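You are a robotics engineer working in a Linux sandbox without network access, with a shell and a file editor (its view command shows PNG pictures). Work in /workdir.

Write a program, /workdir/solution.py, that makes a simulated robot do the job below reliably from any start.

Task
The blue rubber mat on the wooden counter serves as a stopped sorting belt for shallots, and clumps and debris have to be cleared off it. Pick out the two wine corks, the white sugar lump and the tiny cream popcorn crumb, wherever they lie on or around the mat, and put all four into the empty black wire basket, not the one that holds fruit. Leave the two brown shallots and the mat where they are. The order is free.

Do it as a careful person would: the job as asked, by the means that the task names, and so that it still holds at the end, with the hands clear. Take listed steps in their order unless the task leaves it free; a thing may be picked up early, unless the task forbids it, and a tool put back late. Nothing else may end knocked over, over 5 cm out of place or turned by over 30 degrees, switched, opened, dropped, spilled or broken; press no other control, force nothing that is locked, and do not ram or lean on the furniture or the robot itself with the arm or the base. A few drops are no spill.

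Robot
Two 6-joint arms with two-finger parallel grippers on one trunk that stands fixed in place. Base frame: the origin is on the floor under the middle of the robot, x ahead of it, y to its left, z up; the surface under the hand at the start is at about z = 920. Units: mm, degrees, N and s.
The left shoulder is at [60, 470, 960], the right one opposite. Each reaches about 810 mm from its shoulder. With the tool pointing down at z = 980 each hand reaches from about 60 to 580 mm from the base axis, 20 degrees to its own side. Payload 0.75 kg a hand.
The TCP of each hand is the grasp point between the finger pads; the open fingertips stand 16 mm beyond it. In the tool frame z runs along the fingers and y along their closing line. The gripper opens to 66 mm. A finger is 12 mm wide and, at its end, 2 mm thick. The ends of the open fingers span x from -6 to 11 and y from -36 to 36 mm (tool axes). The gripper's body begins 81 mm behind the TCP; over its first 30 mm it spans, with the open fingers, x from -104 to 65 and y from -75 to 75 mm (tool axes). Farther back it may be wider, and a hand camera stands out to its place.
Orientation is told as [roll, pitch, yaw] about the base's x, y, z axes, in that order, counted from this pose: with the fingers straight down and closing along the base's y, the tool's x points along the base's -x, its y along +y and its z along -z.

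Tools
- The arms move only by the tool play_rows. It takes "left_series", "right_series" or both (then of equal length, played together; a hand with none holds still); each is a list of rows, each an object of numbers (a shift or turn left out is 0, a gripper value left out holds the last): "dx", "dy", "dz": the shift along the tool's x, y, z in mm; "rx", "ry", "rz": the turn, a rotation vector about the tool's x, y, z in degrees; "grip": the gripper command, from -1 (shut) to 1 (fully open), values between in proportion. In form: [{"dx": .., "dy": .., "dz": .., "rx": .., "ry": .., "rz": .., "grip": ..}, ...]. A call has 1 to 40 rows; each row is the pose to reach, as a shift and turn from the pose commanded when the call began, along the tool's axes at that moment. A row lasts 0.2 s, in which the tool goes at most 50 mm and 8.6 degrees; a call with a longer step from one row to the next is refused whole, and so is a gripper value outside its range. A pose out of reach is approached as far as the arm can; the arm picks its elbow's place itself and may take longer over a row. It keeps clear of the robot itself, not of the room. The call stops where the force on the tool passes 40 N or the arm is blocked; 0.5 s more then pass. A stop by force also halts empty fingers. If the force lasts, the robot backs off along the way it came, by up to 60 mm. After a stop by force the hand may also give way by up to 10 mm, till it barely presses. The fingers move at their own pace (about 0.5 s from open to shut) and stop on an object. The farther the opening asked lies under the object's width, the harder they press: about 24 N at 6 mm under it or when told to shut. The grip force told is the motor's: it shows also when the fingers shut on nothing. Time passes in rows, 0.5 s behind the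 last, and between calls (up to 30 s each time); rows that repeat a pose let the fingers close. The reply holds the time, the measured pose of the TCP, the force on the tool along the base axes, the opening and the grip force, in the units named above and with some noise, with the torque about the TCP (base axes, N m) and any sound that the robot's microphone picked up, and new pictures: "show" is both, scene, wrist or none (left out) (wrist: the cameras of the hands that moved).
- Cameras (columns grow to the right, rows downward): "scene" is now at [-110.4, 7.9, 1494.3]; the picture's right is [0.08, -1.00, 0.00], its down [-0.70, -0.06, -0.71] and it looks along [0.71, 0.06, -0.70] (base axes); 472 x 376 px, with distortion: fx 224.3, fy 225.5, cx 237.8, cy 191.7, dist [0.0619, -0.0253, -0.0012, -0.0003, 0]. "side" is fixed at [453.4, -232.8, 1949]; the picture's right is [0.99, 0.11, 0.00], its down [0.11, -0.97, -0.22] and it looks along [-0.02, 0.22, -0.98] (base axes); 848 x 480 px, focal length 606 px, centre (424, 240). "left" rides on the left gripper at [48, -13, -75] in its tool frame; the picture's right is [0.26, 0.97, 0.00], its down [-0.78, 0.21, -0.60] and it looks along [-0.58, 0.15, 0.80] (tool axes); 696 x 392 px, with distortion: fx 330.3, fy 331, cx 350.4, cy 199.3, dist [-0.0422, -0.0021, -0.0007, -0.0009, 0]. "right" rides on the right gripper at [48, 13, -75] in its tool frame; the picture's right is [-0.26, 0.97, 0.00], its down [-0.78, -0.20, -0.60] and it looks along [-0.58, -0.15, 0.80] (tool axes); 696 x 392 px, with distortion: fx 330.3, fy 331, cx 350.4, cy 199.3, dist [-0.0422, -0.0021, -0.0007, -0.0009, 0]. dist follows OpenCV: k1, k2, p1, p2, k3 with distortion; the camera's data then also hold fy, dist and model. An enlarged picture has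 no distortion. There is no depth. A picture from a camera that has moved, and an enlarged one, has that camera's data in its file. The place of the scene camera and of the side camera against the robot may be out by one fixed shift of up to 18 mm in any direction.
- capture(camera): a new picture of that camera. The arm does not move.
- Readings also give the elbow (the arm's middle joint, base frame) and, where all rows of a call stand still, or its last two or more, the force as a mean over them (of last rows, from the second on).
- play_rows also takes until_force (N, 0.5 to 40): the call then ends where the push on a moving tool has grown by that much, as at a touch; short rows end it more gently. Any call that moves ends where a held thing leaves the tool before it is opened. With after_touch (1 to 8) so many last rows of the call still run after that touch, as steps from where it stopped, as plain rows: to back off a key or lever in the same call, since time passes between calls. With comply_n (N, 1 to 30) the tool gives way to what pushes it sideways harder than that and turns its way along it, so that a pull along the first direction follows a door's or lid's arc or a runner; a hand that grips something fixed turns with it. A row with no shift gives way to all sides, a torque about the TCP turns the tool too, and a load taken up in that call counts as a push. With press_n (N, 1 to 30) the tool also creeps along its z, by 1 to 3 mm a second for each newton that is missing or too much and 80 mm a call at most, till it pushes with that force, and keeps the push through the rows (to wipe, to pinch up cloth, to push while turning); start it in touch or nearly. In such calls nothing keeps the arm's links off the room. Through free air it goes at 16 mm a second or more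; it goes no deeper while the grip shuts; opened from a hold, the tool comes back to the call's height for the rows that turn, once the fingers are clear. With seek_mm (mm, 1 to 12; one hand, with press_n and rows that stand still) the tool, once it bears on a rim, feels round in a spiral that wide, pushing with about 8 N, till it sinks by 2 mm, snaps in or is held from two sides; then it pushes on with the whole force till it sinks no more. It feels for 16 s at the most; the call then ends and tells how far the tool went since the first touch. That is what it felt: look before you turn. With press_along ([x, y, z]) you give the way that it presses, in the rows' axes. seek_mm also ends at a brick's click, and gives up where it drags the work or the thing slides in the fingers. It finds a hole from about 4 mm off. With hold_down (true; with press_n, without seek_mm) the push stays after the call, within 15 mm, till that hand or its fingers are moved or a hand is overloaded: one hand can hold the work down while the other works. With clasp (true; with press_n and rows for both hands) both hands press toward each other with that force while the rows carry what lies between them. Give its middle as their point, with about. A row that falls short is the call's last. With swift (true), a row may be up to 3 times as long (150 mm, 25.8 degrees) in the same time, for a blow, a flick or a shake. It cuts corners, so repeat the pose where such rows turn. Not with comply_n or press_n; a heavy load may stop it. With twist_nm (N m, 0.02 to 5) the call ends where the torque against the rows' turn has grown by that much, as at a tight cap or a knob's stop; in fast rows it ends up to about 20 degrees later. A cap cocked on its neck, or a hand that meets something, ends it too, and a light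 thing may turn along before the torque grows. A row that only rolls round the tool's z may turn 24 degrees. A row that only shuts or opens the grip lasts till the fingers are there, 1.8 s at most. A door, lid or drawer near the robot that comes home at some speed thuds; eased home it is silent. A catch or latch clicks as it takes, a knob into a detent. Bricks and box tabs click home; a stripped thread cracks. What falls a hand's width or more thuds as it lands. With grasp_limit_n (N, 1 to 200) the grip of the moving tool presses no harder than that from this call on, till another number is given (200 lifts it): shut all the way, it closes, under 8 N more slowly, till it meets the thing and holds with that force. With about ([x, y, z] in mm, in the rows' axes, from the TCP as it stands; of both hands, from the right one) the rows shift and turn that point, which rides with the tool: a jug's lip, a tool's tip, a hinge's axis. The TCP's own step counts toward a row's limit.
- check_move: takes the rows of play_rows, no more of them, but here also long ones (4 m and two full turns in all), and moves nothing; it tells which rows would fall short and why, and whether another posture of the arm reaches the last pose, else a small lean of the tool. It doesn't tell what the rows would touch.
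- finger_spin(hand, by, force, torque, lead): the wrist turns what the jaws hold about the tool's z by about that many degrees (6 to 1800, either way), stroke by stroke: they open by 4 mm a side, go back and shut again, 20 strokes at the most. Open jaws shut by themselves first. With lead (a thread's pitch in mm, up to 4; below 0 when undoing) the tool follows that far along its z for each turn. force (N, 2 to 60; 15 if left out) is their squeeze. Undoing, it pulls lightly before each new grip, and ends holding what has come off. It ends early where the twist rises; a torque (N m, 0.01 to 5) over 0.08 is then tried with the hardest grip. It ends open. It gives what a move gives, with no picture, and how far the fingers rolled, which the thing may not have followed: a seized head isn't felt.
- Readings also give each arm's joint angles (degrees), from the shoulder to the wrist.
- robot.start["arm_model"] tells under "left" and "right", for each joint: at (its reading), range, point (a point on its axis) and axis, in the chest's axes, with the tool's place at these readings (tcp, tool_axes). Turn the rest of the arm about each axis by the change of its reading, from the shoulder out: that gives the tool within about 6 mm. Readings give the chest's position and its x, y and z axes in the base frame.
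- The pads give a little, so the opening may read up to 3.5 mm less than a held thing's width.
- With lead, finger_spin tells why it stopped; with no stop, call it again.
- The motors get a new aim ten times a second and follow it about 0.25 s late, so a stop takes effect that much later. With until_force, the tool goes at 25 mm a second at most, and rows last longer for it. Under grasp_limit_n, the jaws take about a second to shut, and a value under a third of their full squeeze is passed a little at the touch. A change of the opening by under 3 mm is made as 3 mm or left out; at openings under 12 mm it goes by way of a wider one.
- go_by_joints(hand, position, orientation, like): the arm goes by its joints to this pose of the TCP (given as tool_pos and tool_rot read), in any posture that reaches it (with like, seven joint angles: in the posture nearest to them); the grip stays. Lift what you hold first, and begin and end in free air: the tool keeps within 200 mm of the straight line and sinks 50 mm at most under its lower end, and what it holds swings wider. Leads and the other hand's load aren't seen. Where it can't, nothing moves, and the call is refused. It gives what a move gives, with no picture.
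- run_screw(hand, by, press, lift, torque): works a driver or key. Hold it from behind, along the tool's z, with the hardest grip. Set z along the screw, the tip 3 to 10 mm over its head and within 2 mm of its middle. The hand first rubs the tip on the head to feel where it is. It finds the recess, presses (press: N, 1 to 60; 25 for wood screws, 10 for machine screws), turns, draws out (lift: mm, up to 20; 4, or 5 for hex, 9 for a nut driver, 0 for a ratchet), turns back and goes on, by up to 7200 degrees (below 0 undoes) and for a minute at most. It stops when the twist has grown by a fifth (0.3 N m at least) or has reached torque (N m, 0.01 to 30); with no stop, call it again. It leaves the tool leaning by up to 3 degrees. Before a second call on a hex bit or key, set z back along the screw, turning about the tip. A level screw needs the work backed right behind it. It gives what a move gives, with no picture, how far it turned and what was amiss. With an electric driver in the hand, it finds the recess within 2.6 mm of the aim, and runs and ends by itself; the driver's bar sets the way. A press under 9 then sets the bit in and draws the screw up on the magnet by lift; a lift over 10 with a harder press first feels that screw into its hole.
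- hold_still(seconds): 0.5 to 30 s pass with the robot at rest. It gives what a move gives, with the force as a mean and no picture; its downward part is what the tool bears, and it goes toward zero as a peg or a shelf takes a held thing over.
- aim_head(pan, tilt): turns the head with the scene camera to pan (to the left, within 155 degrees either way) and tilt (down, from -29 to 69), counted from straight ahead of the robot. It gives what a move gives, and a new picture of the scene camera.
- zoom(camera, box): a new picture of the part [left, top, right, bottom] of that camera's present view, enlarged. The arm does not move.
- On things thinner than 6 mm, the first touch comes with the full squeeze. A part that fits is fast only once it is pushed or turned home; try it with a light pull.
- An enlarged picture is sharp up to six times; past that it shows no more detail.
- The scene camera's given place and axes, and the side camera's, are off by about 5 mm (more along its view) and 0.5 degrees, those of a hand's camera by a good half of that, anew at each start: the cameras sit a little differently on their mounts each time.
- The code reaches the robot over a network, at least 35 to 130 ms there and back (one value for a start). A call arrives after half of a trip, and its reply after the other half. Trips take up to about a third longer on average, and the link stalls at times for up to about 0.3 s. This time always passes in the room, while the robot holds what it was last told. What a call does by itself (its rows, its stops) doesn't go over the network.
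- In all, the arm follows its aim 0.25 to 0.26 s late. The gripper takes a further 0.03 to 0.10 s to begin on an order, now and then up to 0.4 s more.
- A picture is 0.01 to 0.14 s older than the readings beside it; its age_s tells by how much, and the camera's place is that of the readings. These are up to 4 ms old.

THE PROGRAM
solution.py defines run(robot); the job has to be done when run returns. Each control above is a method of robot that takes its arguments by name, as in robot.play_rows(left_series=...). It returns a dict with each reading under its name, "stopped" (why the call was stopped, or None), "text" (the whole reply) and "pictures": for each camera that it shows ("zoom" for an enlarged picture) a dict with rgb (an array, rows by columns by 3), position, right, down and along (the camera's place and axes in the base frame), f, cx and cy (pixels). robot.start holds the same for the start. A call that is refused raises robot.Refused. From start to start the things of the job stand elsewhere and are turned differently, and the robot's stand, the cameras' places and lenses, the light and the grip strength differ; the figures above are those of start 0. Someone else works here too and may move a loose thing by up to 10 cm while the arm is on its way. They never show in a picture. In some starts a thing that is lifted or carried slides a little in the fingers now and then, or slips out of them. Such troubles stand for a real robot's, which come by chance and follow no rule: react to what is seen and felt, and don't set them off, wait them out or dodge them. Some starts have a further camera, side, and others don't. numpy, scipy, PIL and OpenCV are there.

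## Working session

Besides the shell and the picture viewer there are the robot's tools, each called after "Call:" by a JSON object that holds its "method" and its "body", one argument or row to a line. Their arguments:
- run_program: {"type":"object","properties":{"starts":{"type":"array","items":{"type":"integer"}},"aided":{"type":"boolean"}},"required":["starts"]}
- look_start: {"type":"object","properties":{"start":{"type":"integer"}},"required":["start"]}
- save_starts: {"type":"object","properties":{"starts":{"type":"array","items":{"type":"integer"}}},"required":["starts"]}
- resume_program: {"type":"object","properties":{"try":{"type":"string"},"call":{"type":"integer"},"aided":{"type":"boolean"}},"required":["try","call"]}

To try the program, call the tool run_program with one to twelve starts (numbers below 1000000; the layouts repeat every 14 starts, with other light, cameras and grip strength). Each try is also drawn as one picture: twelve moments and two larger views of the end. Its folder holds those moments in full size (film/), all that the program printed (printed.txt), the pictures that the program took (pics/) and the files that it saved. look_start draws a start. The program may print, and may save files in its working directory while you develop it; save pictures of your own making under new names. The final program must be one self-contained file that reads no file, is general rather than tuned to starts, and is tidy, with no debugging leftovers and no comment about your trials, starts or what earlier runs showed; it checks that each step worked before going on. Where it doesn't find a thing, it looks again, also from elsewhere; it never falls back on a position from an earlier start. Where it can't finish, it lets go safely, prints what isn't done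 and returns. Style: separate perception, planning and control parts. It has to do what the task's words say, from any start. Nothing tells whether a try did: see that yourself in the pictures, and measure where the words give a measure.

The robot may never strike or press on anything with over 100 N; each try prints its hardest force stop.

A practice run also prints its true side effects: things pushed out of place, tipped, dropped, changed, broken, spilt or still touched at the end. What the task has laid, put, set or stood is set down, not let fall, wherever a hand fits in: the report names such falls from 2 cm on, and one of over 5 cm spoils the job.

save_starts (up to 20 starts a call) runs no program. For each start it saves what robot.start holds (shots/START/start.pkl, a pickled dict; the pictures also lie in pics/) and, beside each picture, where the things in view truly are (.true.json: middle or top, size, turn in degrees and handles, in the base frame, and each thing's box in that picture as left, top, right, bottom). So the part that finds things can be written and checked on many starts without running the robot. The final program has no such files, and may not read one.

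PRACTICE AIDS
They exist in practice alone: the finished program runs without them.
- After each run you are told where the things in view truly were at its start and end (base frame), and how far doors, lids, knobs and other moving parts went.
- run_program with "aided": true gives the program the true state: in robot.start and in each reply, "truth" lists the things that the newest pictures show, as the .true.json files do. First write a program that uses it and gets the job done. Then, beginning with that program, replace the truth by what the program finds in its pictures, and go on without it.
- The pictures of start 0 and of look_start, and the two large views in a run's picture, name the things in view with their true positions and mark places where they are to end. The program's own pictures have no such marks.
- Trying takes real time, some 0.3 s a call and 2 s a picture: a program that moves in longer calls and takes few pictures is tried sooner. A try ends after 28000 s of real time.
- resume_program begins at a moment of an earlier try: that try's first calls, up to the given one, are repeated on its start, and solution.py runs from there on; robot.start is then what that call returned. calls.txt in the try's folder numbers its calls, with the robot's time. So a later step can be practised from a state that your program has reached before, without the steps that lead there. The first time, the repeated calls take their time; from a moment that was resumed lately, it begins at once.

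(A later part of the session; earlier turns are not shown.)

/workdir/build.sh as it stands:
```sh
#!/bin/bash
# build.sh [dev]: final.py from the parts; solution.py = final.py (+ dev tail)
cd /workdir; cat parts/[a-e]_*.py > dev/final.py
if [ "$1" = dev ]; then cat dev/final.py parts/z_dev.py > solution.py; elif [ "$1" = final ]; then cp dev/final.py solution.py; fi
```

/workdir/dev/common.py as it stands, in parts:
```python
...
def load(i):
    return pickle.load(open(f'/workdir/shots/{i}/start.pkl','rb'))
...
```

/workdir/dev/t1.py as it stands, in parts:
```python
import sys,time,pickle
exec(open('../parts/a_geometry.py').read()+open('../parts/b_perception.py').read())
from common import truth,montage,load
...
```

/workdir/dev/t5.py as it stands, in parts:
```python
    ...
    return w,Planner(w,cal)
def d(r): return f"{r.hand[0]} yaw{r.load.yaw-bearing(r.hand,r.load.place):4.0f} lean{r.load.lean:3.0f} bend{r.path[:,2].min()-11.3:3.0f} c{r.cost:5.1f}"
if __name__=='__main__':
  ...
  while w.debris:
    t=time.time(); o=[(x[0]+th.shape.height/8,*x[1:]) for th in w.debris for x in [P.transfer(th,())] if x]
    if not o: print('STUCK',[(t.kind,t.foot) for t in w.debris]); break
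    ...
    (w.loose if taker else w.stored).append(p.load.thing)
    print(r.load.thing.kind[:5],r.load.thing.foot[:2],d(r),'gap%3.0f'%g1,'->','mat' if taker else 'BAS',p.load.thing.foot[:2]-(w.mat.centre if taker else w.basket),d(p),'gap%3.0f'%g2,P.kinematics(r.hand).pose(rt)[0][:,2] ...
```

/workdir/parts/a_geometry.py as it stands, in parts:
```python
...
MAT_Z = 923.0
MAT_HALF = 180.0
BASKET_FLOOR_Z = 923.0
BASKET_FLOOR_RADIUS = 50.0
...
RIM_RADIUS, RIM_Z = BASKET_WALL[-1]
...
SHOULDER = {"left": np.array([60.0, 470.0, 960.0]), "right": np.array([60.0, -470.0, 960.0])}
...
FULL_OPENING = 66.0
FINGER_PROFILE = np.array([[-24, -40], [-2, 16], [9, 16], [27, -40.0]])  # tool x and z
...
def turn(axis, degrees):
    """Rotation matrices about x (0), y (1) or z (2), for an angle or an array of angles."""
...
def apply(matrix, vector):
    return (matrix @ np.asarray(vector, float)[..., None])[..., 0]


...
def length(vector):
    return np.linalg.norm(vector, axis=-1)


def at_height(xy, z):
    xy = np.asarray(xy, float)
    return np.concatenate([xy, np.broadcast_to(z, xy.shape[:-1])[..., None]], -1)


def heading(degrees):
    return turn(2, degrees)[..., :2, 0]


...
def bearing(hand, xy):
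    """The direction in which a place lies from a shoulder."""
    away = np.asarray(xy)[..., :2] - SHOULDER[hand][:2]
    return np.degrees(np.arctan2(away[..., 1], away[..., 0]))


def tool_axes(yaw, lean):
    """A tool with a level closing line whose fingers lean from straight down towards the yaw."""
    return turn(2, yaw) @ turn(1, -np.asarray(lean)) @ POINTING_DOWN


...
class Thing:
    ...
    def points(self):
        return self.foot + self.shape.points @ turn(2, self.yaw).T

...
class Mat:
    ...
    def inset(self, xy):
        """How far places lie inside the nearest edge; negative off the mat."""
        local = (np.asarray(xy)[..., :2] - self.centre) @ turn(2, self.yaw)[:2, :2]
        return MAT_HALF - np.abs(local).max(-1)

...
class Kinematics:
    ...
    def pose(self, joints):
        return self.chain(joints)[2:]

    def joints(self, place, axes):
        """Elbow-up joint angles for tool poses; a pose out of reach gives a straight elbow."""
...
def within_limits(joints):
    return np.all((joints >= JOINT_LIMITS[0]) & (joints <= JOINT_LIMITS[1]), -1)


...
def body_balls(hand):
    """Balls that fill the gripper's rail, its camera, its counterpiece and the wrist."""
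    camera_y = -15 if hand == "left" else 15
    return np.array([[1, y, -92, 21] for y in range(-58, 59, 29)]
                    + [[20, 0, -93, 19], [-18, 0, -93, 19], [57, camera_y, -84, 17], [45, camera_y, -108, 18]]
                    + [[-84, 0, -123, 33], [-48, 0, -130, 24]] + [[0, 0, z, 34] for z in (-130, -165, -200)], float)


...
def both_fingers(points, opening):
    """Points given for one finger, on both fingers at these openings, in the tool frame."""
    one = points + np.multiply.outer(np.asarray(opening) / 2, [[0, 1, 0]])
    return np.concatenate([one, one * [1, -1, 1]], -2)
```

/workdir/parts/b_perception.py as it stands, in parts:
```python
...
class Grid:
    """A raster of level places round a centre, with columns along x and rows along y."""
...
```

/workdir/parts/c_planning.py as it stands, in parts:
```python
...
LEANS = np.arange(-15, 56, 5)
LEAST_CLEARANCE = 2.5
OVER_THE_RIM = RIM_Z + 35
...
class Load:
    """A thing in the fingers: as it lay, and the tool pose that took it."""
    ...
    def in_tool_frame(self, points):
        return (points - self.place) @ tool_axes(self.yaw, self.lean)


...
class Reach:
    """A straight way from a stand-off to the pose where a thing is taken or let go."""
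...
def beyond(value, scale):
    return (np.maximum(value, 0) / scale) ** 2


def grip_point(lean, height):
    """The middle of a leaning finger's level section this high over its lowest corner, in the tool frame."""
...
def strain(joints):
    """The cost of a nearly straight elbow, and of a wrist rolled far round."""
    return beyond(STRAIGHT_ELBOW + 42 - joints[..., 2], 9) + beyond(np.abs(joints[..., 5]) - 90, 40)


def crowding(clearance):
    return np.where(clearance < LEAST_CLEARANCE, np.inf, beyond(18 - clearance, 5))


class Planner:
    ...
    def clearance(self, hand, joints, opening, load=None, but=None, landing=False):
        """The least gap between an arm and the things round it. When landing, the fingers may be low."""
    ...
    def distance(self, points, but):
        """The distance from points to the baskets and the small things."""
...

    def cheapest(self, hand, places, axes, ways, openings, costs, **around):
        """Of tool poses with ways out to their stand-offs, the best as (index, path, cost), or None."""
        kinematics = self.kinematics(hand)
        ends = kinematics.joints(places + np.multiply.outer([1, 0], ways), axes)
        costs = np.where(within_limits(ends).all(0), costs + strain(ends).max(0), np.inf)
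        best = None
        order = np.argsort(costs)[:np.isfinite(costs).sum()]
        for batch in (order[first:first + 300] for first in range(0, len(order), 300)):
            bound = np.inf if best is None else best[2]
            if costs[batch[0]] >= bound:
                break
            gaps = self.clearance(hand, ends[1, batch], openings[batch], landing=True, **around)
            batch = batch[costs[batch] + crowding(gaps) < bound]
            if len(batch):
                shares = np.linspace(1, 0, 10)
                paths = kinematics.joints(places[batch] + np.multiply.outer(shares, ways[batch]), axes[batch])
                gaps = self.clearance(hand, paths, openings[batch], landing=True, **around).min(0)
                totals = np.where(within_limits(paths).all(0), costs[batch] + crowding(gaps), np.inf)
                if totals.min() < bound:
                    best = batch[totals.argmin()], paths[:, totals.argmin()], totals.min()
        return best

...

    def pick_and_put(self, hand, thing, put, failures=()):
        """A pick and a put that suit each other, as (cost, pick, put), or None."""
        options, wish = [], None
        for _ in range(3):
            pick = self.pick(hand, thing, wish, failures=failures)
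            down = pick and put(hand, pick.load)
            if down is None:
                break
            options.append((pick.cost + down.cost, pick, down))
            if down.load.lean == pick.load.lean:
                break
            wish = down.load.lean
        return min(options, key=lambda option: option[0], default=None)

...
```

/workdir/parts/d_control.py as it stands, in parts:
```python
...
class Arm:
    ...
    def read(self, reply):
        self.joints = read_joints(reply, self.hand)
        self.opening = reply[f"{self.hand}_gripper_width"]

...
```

```bash
cd /workdir/parts; python3 - <<'E'
c=open('c_planning.py').read()
i=c.index('    def cheapest('); j=c.index('    def pick_and_put')
c=c[:i]+'''    def cheapest(self, hand, propose, ranges, **around):
        """Search ranges of choices for the best straight way in from a stand-off.

        propose(choices) gives tool places, tool axes, the ways out to the stand-offs, openings and costs.
        Returns (choice, joint path, cost), or None if even the best way is too tight.
        """
        kinematics, random = self.kinematics(hand), np.random.default_rng(0)
        low, high = np.transpose(ranges)
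        choices = random.uniform(low, high, (1500 * len(ranges), len(ranges)))
        for spread, first_cut in ((0.1, 1500), (0.06, 400), (0.03, 400), (0.015, 300), (0, 300)):
            places, axes, ways, openings, costs = propose(choices.T)
            ends = kinematics.joints(places + np.multiply.outer([1, 0], ways), axes)
            costs = np.where(within_limits(ends).all(0), costs + strain(ends).max(0), np.inf)
            kept = np.argsort(costs)[:min(first_cut, np.isfinite(costs).sum())]
            if not len(kept):
                return None
            gaps = self.clearance(hand, ends[1, kept], openings[kept], landing=True, **around)
            kept = kept[np.argsort(costs[kept] + crowding(gaps))[:first_cut // 5]]
            shares = np.linspace(1, 0, 10)
            paths = kinematics.joints(places[kept] + np.multiply.outer(shares, ways[kept]), axes[kept])
            gaps = self.clearance(hand, paths, openings[kept], landing=True, **around).min(0)
            totals = np.where(within_limits(paths).all(0), costs[kept] + crowding(gaps), np.inf)
            order = np.argsort(totals)
            leaders = choices[kept[order[:12]]]
            offspring = np.repeat(leaders, 50, 0) + random.normal(0, spread * (high - low), (50 * len(leaders), len(low)))
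            choices = np.vstack([leaders, np.clip(offspring, low, high)])
        best = order[0]
        if gaps[best] < LEAST_CLEARANCE or not np.isfinite(totals[best]):
            return None
        return leaders[0], paths[:, best], totals[best]

    def pick(self, hand, thing, lean_wish=None, like=None, failures=()):
        """The best way for a hand to take a thing, or None. It keeps close to an earlier plan that it is like."""
        shape, towards = thing.shape, bearing(hand, thing.foot)
        over_surface = max(0.7, shape.height / 2 - 12)
        grips = np.array([grip_point(lean, shape.height / 2 - over_surface) for lean in LEANS])

        def propose(choices):
            yaws, leans, spares = choices
            axes = tool_axes(yaws, leans)
            places = thing.middle - apply(axes, np.column_stack([np.interp(leans, LEANS, grip) for grip in grips.T]))
            askew = np.min([np.abs((yaws - thing.yaw - face) % 180 - 90) for face in shape.faces] or [0 * yaws], 0)
            costs = (beyond(np.abs(leans - 10) - 10, 16) + ((yaws - towards) / 70) ** 2 + beyond(26 - spares, 10)
                     + np.where(askew > 22, np.inf, (askew / 8) ** 2))
            if lean_wish is not None:
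                costs += ((leans - lean_wish) / 8) ** 2
            if like is not None:
                costs += np.minimum(((yaws - like.load.yaw) / 8) ** 2, 3)
            for failed in failures:
                costs += 6 * (failed.hand == hand) * np.exp(-((yaws - failed.load.yaw) / 25) ** 2)
            return places, axes, -75 * axes[:, :, 2], np.ptp(axes[:, :, 1] @ thing.points.T, axis=1) + spares, costs

        best = self.cheapest(hand, propose, [(towards - 120, towards + 120), LEANS[[0, -1]], (11, 26)], but=thing)
        if best is None:
            return None
        choice, path, cost = best
        place, _, _, opening, _ = (value[0] for value in propose(choice[:, None]))
        return Reach(hand, path, min(opening, FULL_OPENING), cost,
                     Load(thing, place, choice[0], choice[1], opening - choice[2]))

    def put(self, hand, load, centre, half, site, rise, tilt_scale):
        """The best way to set a load down within half a square's side of a centre, or None.

        site(spots) gives the height of the ground at spots, and their costs. The tool may be spun about
        its own axis, and may let go a little above the ground, where there is no room otherwise.
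        """
        towards, opening = bearing(hand, centre), load.width + 12
        middle = load.in_tool_frame(load.thing.middle)
        tips = both_fingers(np.insert(FINGER_PROFILE, 1, 2, 1), opening)
        underside = np.vstack([load.in_tool_frame(load.thing.points), tips])

        def propose(choices):
            spots, (yaws, leans, spins, drops, slants) = choices[:2].T, choices[2:]
            spins, drops = np.sign(spins) * np.maximum(np.abs(spins) - 10, 0), np.maximum(drops, 1)
            axes = tool_axes(yaws, leans) @ turn(2, spins)
            ground, costs = site(spots)
            places = at_height(spots - apply(axes, middle)[:, :2], ground + drops - (axes[:, 2] @ underside.T).min(1))
            tilts = np.degrees(np.arccos(np.clip(axes[:, 2] @ tool_axes(0, load.lean)[2], -1, 1)))
            costs = (costs + (tilts / tilt_scale) ** 2 + beyond(leans - 20, 30) + ((yaws - towards) / 45) ** 2
                     + (spins / 25) ** 2 + (drops - 1) / 4 + slants)
            ways = rise * at_height(-slants[:, None] * heading(yaws), 1.0)
            return places, axes, ways, np.full(len(yaws), opening), costs

        ranges = [*(centre[:, None] + [-half, half]), (towards - 50, towards + 50), LEANS[[0, -1]], (-55, 55),
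                  (-10, 13), (0, 0.6)]
        best = self.cheapest(hand, propose, ranges, load=load, but=load.thing)
        if best is None:
            return None
        choice, path, cost = best
        spot, yaw, lean = choice[:2], choice[2], choice[3]
        resting = replace(load.thing, foot=at_height(spot, site(spot)[0]), yaw=load.thing.yaw + yaw - load.yaw)
        return Reach(hand, path, opening, cost, replace(load, thing=resting, yaw=yaw, lean=lean))

    def put_in_basket(self, hand, load):
        """Spots round the basket's floor, the far ones first, leave room for the things to come."""
        centre = self.world.basket

        def site(spots):
            radius, ahead = length(spots - centre), (spots - centre) @ heading(bearing(hand, centre))
            ground = BASKET_FLOOR_Z + 0.35 * np.maximum(radius + 8 - BASKET_FLOOR_RADIUS, 0)
            return ground, ((radius - 28) / 14) ** 2 + (1 - ahead / 42) / 2

        return self.put(hand, load, centre, 58, site, OVER_THE_RIM - BASKET_FLOOR_Z, 14)

    def put_on_mat(self, hand, load, taker):
        """Set a load down in the open on the mat, where the taker gets at it easily."""
        mat = self.world.mat

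        def site(spots):
            room = self.distance(at_height(spots, MAT_Z + 20), load.thing)
            costs = (beyond(length(spots - SHOULDER[taker][:2]) - 560, 50) + beyond(55 - room, 12)
                     + beyond(60 - mat.inset(spots), 20) + beyond(30 - mat.inset(spots), 2)
                     + beyond(RIM_RADIUS + 70 - length(spots - self.world.basket), 20))
            return MAT_Z, costs

        spots = Grid(mat.centre, MAT_HALF, 10).places.reshape(-1, 2)
        reach_costs = beyond(length(spots - SHOULDER[hand][:2]) - 600, 50)
        centre = spots[np.argmin(site(spots)[1] + reach_costs)]
        return self.put(hand, load, centre, 25, site, 60, 4 if load.thing.shape.height > 25 else 9)

'''+c[j:]
c=c.replace("    return np.where(clearance < LEAST_CLEARANCE, np.inf, beyond(18 - clearance, 5))","    return beyond(18 - clearance, 5) + 5 * np.maximum(LEAST_CLEARANCE + 2 - clearance, 0)")
c=c.replace("for _ in range(3):\n            pick = self.pick","for _ in range(2):\n            pick = self.pick").replace("if down.load.lean == pick.load.lean:","if abs(down.load.lean - pick.load.lean) < 4:")
open('c_planning.py','w').write(c)
a=open('a_geometry.py').read()
a=a.replace("[57, camera_y, -84, 17]","[57, camera_y, -84, 16]")
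open('a_geometry.py','w').write(a)
E
cd ..; ./build.sh; cd dev; python3 - <<'E'
t=open('t5.py').read()
t=t.replace("(x[0]+th.shape.height/8,","(x[1].cost+th.shape.height/6,").replace("'gap%3.0f'%g2,","'gap%3.0f'%g2,'spin %.0f low %.0f'%(np.degrees(np.arcsin(R[2,1])),(pp+r.load.in_tool_frame(r.load.thing.points)@R.T)[:,2].min()-p.load.thing.foot[2]),").replace("    print(r.load","    pp,R=P.kinematics(r.hand).pose(p.path[-1])\n    print(r.load").replace("r.load.place","r.load.thing.foot")
open('t5.py','w').write(t)
E
export OMP_NUM_THREADS=1 OPENBLAS_NUM_THREADS=1; (python3 t5.py 0 2 3 4  > /tmp/o1 2>&1 &  python3 t5.py 5 8 13 > /tmp/o2 2>&1; wait); cat /tmp/o1 /tmp/o2
```

```text
== layout 0
sugar [385. 190.] l yaw  -1 lean  2 bend 71 c  0.0 gap 29 -> mat [-122. -122.] l yaw  -1 lean  2 bend 57 c  0.1 gap 34 spin -0 low 1 [1015. 1043. 1001.] 6.3s
sugar [298.  53.] r yaw -36 lean 19 bend 45 c  0.3 gap 46 -> BAS [14. 24.] r yaw  -0 lean 21 bend 41 c  0.5 gap 19 spin -0 low 1 [1085. 1082. 1082.] 5.1s
popco [367.  99.] r yaw  26 lean 32 bend 40 c  1.2 gap 15 -> BAS [ 23. -22.] r yaw -12 lean 28 bend 43 c  1.1 gap 15 spin -0 low 1 [1084. 1082. 1082.] 5.5s
cork [569. 147.] l yaw  -0 lean 21 bend 42 c  0.0 gap 61 -> mat [-120. -122.] l yaw  -0 lean 20 bend 76 c  0.1 gap 26 spin 0 low 1 [1020. 1011. 1011.] 4.2s
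cork [300.  53.] r yaw   0 lean 16 bend 45 c  0.0 gap 54 -> BAS [-26.  10.] r yaw   7 lean 16 bend 42 c  1.0 gap 17 spin 0 low 1 [1084. 1090. 1090.] 3.4s
cork [330. 129.] r yaw  -0 lean 34 bend 40 c  0.8 gap 49 -> BAS [ -0. -38.] r yaw   1 lean 17 bend 44 c  4.2 gap 13 spin 0 low 1 [1082. 1092. 1092.] 2.2s
== layout 2
popco [463. 173.] l yaw  -0 lean 28 bend 88 c  0.3 gap 50 -> mat [-108. -138.] l yaw  13 lean 33 bend 36 c  5.7 gap 15 spin -3 low 1 [1008. 1003. 1003.] 10.7s
popco [517. -13.] r yaw  10 lean 30 bend 41 c  0.5 gap 17 -> BAS [26.  5.] r yaw  -9 lean 46 bend 22 c 10.7 gap 11 spin 12 low 3 [1081. 1083. 1083.] 9.0s
sugar [666. 183.] l yaw -35 lean 44 bend 37 c  3.1 gap 24 -> mat [-113. -139.] l yaw  14 lean 40 bend 43 c  4.9 gap 17 spin 0 low 1 [ 996. 1082. 1003.] 8.2s
sugar [512. -14.] r yaw   7 lean 29 bend 41 c  2.1 gap 13 -> BAS [11. 32.] r yaw  12 lean 48 bend 25 c 13.9 gap  6 spin 9 low 1 [1081. 1086. 1086.] 7.7s
cork [568. 128.] l yaw  -0 lean 27 bend 49 c  0.2 gap 31 -> mat [-115. -136.] l yaw   6 lean 31 bend 32 c  7.1 gap 17 spin -0 low 1 [1017. 1012. 1012.] 4.9s
cork [462.  19.] r yaw -30 lean 31 bend 40 c  0.8 gap 17 -> BAS [ 26. -26.] r yaw -15 lean 49 bend 28 c 10.2 gap  8 spin 0 low 1 [1082. 1093. 1093.] 6.2s
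cork [510. -11.] r yaw   0 lean 30 bend 40 c  0.4 gap 35 -> BAS [-4. 53.] r yaw  21 lean 54 bend 26 c 17.4 gap  8 spin 3 low 8 [1084. 1104. 1104.] 3.6s
== layout 3
popco [487. 204.] l yaw  22 lean 21 bend 76 c  0.2 gap 17 -> mat [-138. -138.] l yaw   1 lean 20 bend 46 c  3.0 gap 40 spin 0 low 1 [1012. 1003. 1003.] 10.5s
popco [441.  37.] r yaw -16 lean 28 bend 41 c  0.3 gap 18 -> BAS [28.  4.] r yaw  -1 lean 36 bend 38 c  1.4 gap 18 spin -0 low 1 [1081. 1082. 1082.] 7.8s
sugar [534.  80.] l yaw  26 lean 24 bend 41 c  0.2 gap 25 -> mat [-137. -137.] l yaw   1 lean 24 bend 52 c  3.0 gap 47 spin -0 low 1 [1011. 1003. 1003.] 6.9s
sugar [442.  38.] r yaw -14 lean 31 bend 47 c  0.8 gap 17 -> BAS [ 0. 32.] r yaw   6 lean 34 bend 35 c  2.9 gap 13 spin 1 low 2 [1084. 1083. 1083.] 5.3s
cork [541. 195.] l yaw   0 lean 16 bend 52 c  0.0 gap 37 -> mat [-137. -137.] l yaw  -7 lean 16 bend 40 c  3.3 gap 38 spin 0 low 1 [1022. 1011. 1011.] 4.0s
cork [442.  38.] r yaw -17 lean 30 bend 41 c  0.5 gap 18 -> BAS [  7. -26.] r yaw -12 lean 28 bend 35 c  4.6 gap 10 spin 0 low 1 [1083. 1091. 1091.] 3.7s
cork [592.  56.] l yaw -14 lean 40 bend 39 c  1.7 gap 17 -> mat [-138. -138.] l yaw  -7 lean 40 bend 70 c  3.5 gap 40 spin -0 low 1 [1008. 1011. 1011.] 2.8s
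cork [441.  37.] r yaw -17 lean 29 bend 41 c  0.4 gap 18 -> BAS [ 47. -10.] r yaw  -3 lean 43 bend 39 c  7.9 gap 14 spin -0 low 13 [1083. 1106. 1106.] 2.0s
== layout 4
popco [382. 150.] l yaw -15 lean 37 bend106 c  1.5 gap 18 -> BAS [ 27. -13.] l yaw   0 lean 42 bend 33 c  2.6 gap 16 spin -5 low 1 [1040. 1082. 1082.] 6.2s
sugar [381. 218.] l yaw -23 lean 36 bend113 c  1.5 gap 18 -> BAS [ -7. -32.] l yaw -11 lean 42 bend 32 c  4.5 gap 12 spin -4 low 1 [1003. 1084. 1084.] 4.9s
cork [464. 128.] l yaw -39 lean 21 bend 62 c  0.3 gap 18 -> mat [-123. -114.] l yaw   0 lean 21 bend 78 c  0.3 gap 40 spin -0 low 1 [1020. 1011. 1011.] 4.7s
cork [308.  61.] r yaw -58 lean 32 bend 41 c  1.3 gap 18 -> BAS [13. 27.] r yaw   2 lean 30 bend 61 c  0.3 gap 18 spin 0 low 1 [1124. 1091. 1091.] 4.1s
cork [422.  86.] l yaw  -0 lean 18 bend 64 c  0.0 gap 26 -> mat [-124. -116.] l yaw   4 lean 18 bend 74 c  0.3 gap 34 spin -0 low 1 [1021. 1011. 1011.] 4.1s
cork [307.  59.] r yaw -58 lean 32 bend 41 c  1.3 gap 17 -> BAS [-27.  12.] r yaw  -0 lean 20 bend 60 c  1.9 gap 14 spin 0 low 1 [1081. 1092. 1092.] 2.3s
== layout 5
popco [573. 224.] l yaw   0 lean 16 bend 48 c  0.0 gap 34 -> mat [-147. -147.] l yaw   4 lean 16 bend 74 c  8.1 gap 62 spin 0 low 1 [1014. 1002. 1002.] 8.6s
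popco [395. 128.] r yaw  -0 lean 40 bend 39 c  1.7 gap 31 -> BAS [28.  7.] r yaw  -1 lean 46 bend 26 c  6.6 gap 12 spin 7 low 2 [1082. 1082. 1082.] 8.4s
sugar [574. 134.] l yaw  12 lean 47 bend 74 c  4.6 gap 14 -> mat [-147. -147.] l yaw  -9 lean 45 bend101 c  9.0 gap 24 spin 0 low 1 [ 992. 1003. 1003.] 6.7s
sugar [395. 128.] r yaw -17 lean 42 bend 38 c  2.1 gap 28 -> BAS [ 9. 39.] r yaw   8 lean 49 bend 27 c  9.3 gap 11 spin -11 low 6 [1080. 1089. 1089.] 7.7s
cork [485. 278.] l yaw   0 lean 19 bend 83 c  0.0 gap 34 -> mat [-149. -149.] l yaw  -2 lean 19 bend 75 c  8.2 gap 72 spin -0 low 1 [1021. 1011. 1011.] 5.6s
cork [393. 126.] r yaw   0 lean 43 bend 41 c  2.4 gap 34 -> BAS [ 33. -20.] r yaw -17 lean 50 bend 31 c  8.9 gap  9 spin -0 low 6 [1082. 1096. 1096.] 5.7s
cork [618. 129.] l yaw -33 lean 40 bend 39 c  2.1 gap 16 -> mat [-147. -147.] l yaw  -3 lean 40 bend 95 c  8.6 gap 40 spin -0 low 1 [1007. 1011. 1011.] 1.7s
cork [395. 128.] r yaw   0 lean 42 bend 38 c  2.0 gap 36 -> BAS [-4.  6.] r yaw   4 lean 41 bend 29 c 16.0 gap  6 spin 20 low 1 [1083. 1092. 1092.] 2.9s
== layout 8
popco [496. 248.] l yaw  -0 lean 11 bend 67 c  0.0 gap 20 -> mat [-107. -129.] l yaw -11 lean 13 bend 40 c  9.6 gap 18 spin 0 low 1 [1015. 1002. 1002.] 7.9s
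cork [600. 210.] l yaw   0 lean 20 bend 42 c  0.0 gap 71 -> mat [-144.  -94.] l yaw  -2 lean 20 bend 65 c 11.8 gap 18 spin -0 low 1 [1021. 1011. 1011.] 9.2s
popco [488.  96.] l yaw -18 lean 13 bend 41 c  0.7 gap 14 -> mat [ -99. -140.] l yaw  -8 lean 15 bend 41 c  9.9 gap 17 spin 0 low 1 [1014. 1002. 1002.] 10.4s
cork [428.  76.] r yaw  -0 lean 34 bend 39 c  0.9 gap 35 -> BAS [26. -6.] r yaw  -4 lean 49 bend 21 c 11.1 gap  9 spin 0 low 1 [1082. 1093. 1093.] 10.0s
popco [496.  85.] r yaw  -0 lean 45 bend 38 c  2.7 gap 18 -> BAS [14. 48.] r yaw   9 lean 54 bend 20 c 18.7 gap  5 spin 3 low 8 [1084. 1090. 1090.] 9.6s
cork [451. 131.] r yaw  -0 lean 51 bend 34 c  4.5 gap 18 -> BAS [-4. 36.] r yaw  11 lean 53 bend 25 c 14.5 gap  6 spin 0 low 12 [1082. 1101. 1101.] 6.1s
sugar [678. 117.] l yaw  20 lean 51 bend 36 c 13.9 gap  9 -> mat [-145. -145.] l yaw  -9 lean 48 bend 86 c  7.8 gap 18 spin 0 low 1 [ 988. 1003. 1003.] 2.7s
sugar [450.  80.] r yaw   2 lean 37 bend 39 c  1.2 gap 36 -> BAS [ 53. -49.] r yaw -21 lean 54 bend 25 c 31.4 gap  4 spin -21 low 6 [1084. 1102. 1102.] 3.9s
== layout 13
popco [512. 299.] l yaw  -1 lean 13 bend 73 c  0.0 gap 18 -> mat [-142. -141.] l yaw  -1 lean 13 bend 58 c  5.3 gap 18 spin 0 low 1 [1014. 1002. 1002.] 10.6s
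sugar [551. 132.] l yaw   6 lean 32 bend 65 c  0.8 gap 17 -> BAS [25. -6.] l yaw   6 lean 47 bend 23 c 12.4 gap  8 spin -11 low 4 [1082. 1089. 1089.] 9.9s
popco [408.  88.] r yaw -35 lean 40 bend 38 c  1.9 gap 17 -> BAS [-8. 31.] r yaw   8 lean 34 bend 39 c  1.6 gap 15 spin -2 low 1 [1084. 1082. 1082.] 9.6s
cork [562. 316.] l yaw  31 lean 44 bend 88 c  3.2 gap 18 -> BAS [  5. -27.] l yaw  -6 lean 52 bend 24 c 11.2 gap 10 spin -0 low 11 [1081. 1102. 1102.] 6.2s
cork [406. 230.] l yaw   0 lean 19 bend 93 c  0.0 gap 58 -> mat [-141. -141.] l yaw  -3 lean 19 bend 63 c  5.3 gap 33 spin 0 low 1 [1021. 1011. 1011.] 2.6s
cork [409.  88.] r yaw -36 lean 43 bend 38 c  2.5 gap 17 -> BAS [26. 34.] r yaw  13 lean 39 bend 38 c  3.8 gap 12 spin -2 low 1 [1120. 1091. 1091.] 1.7s
```

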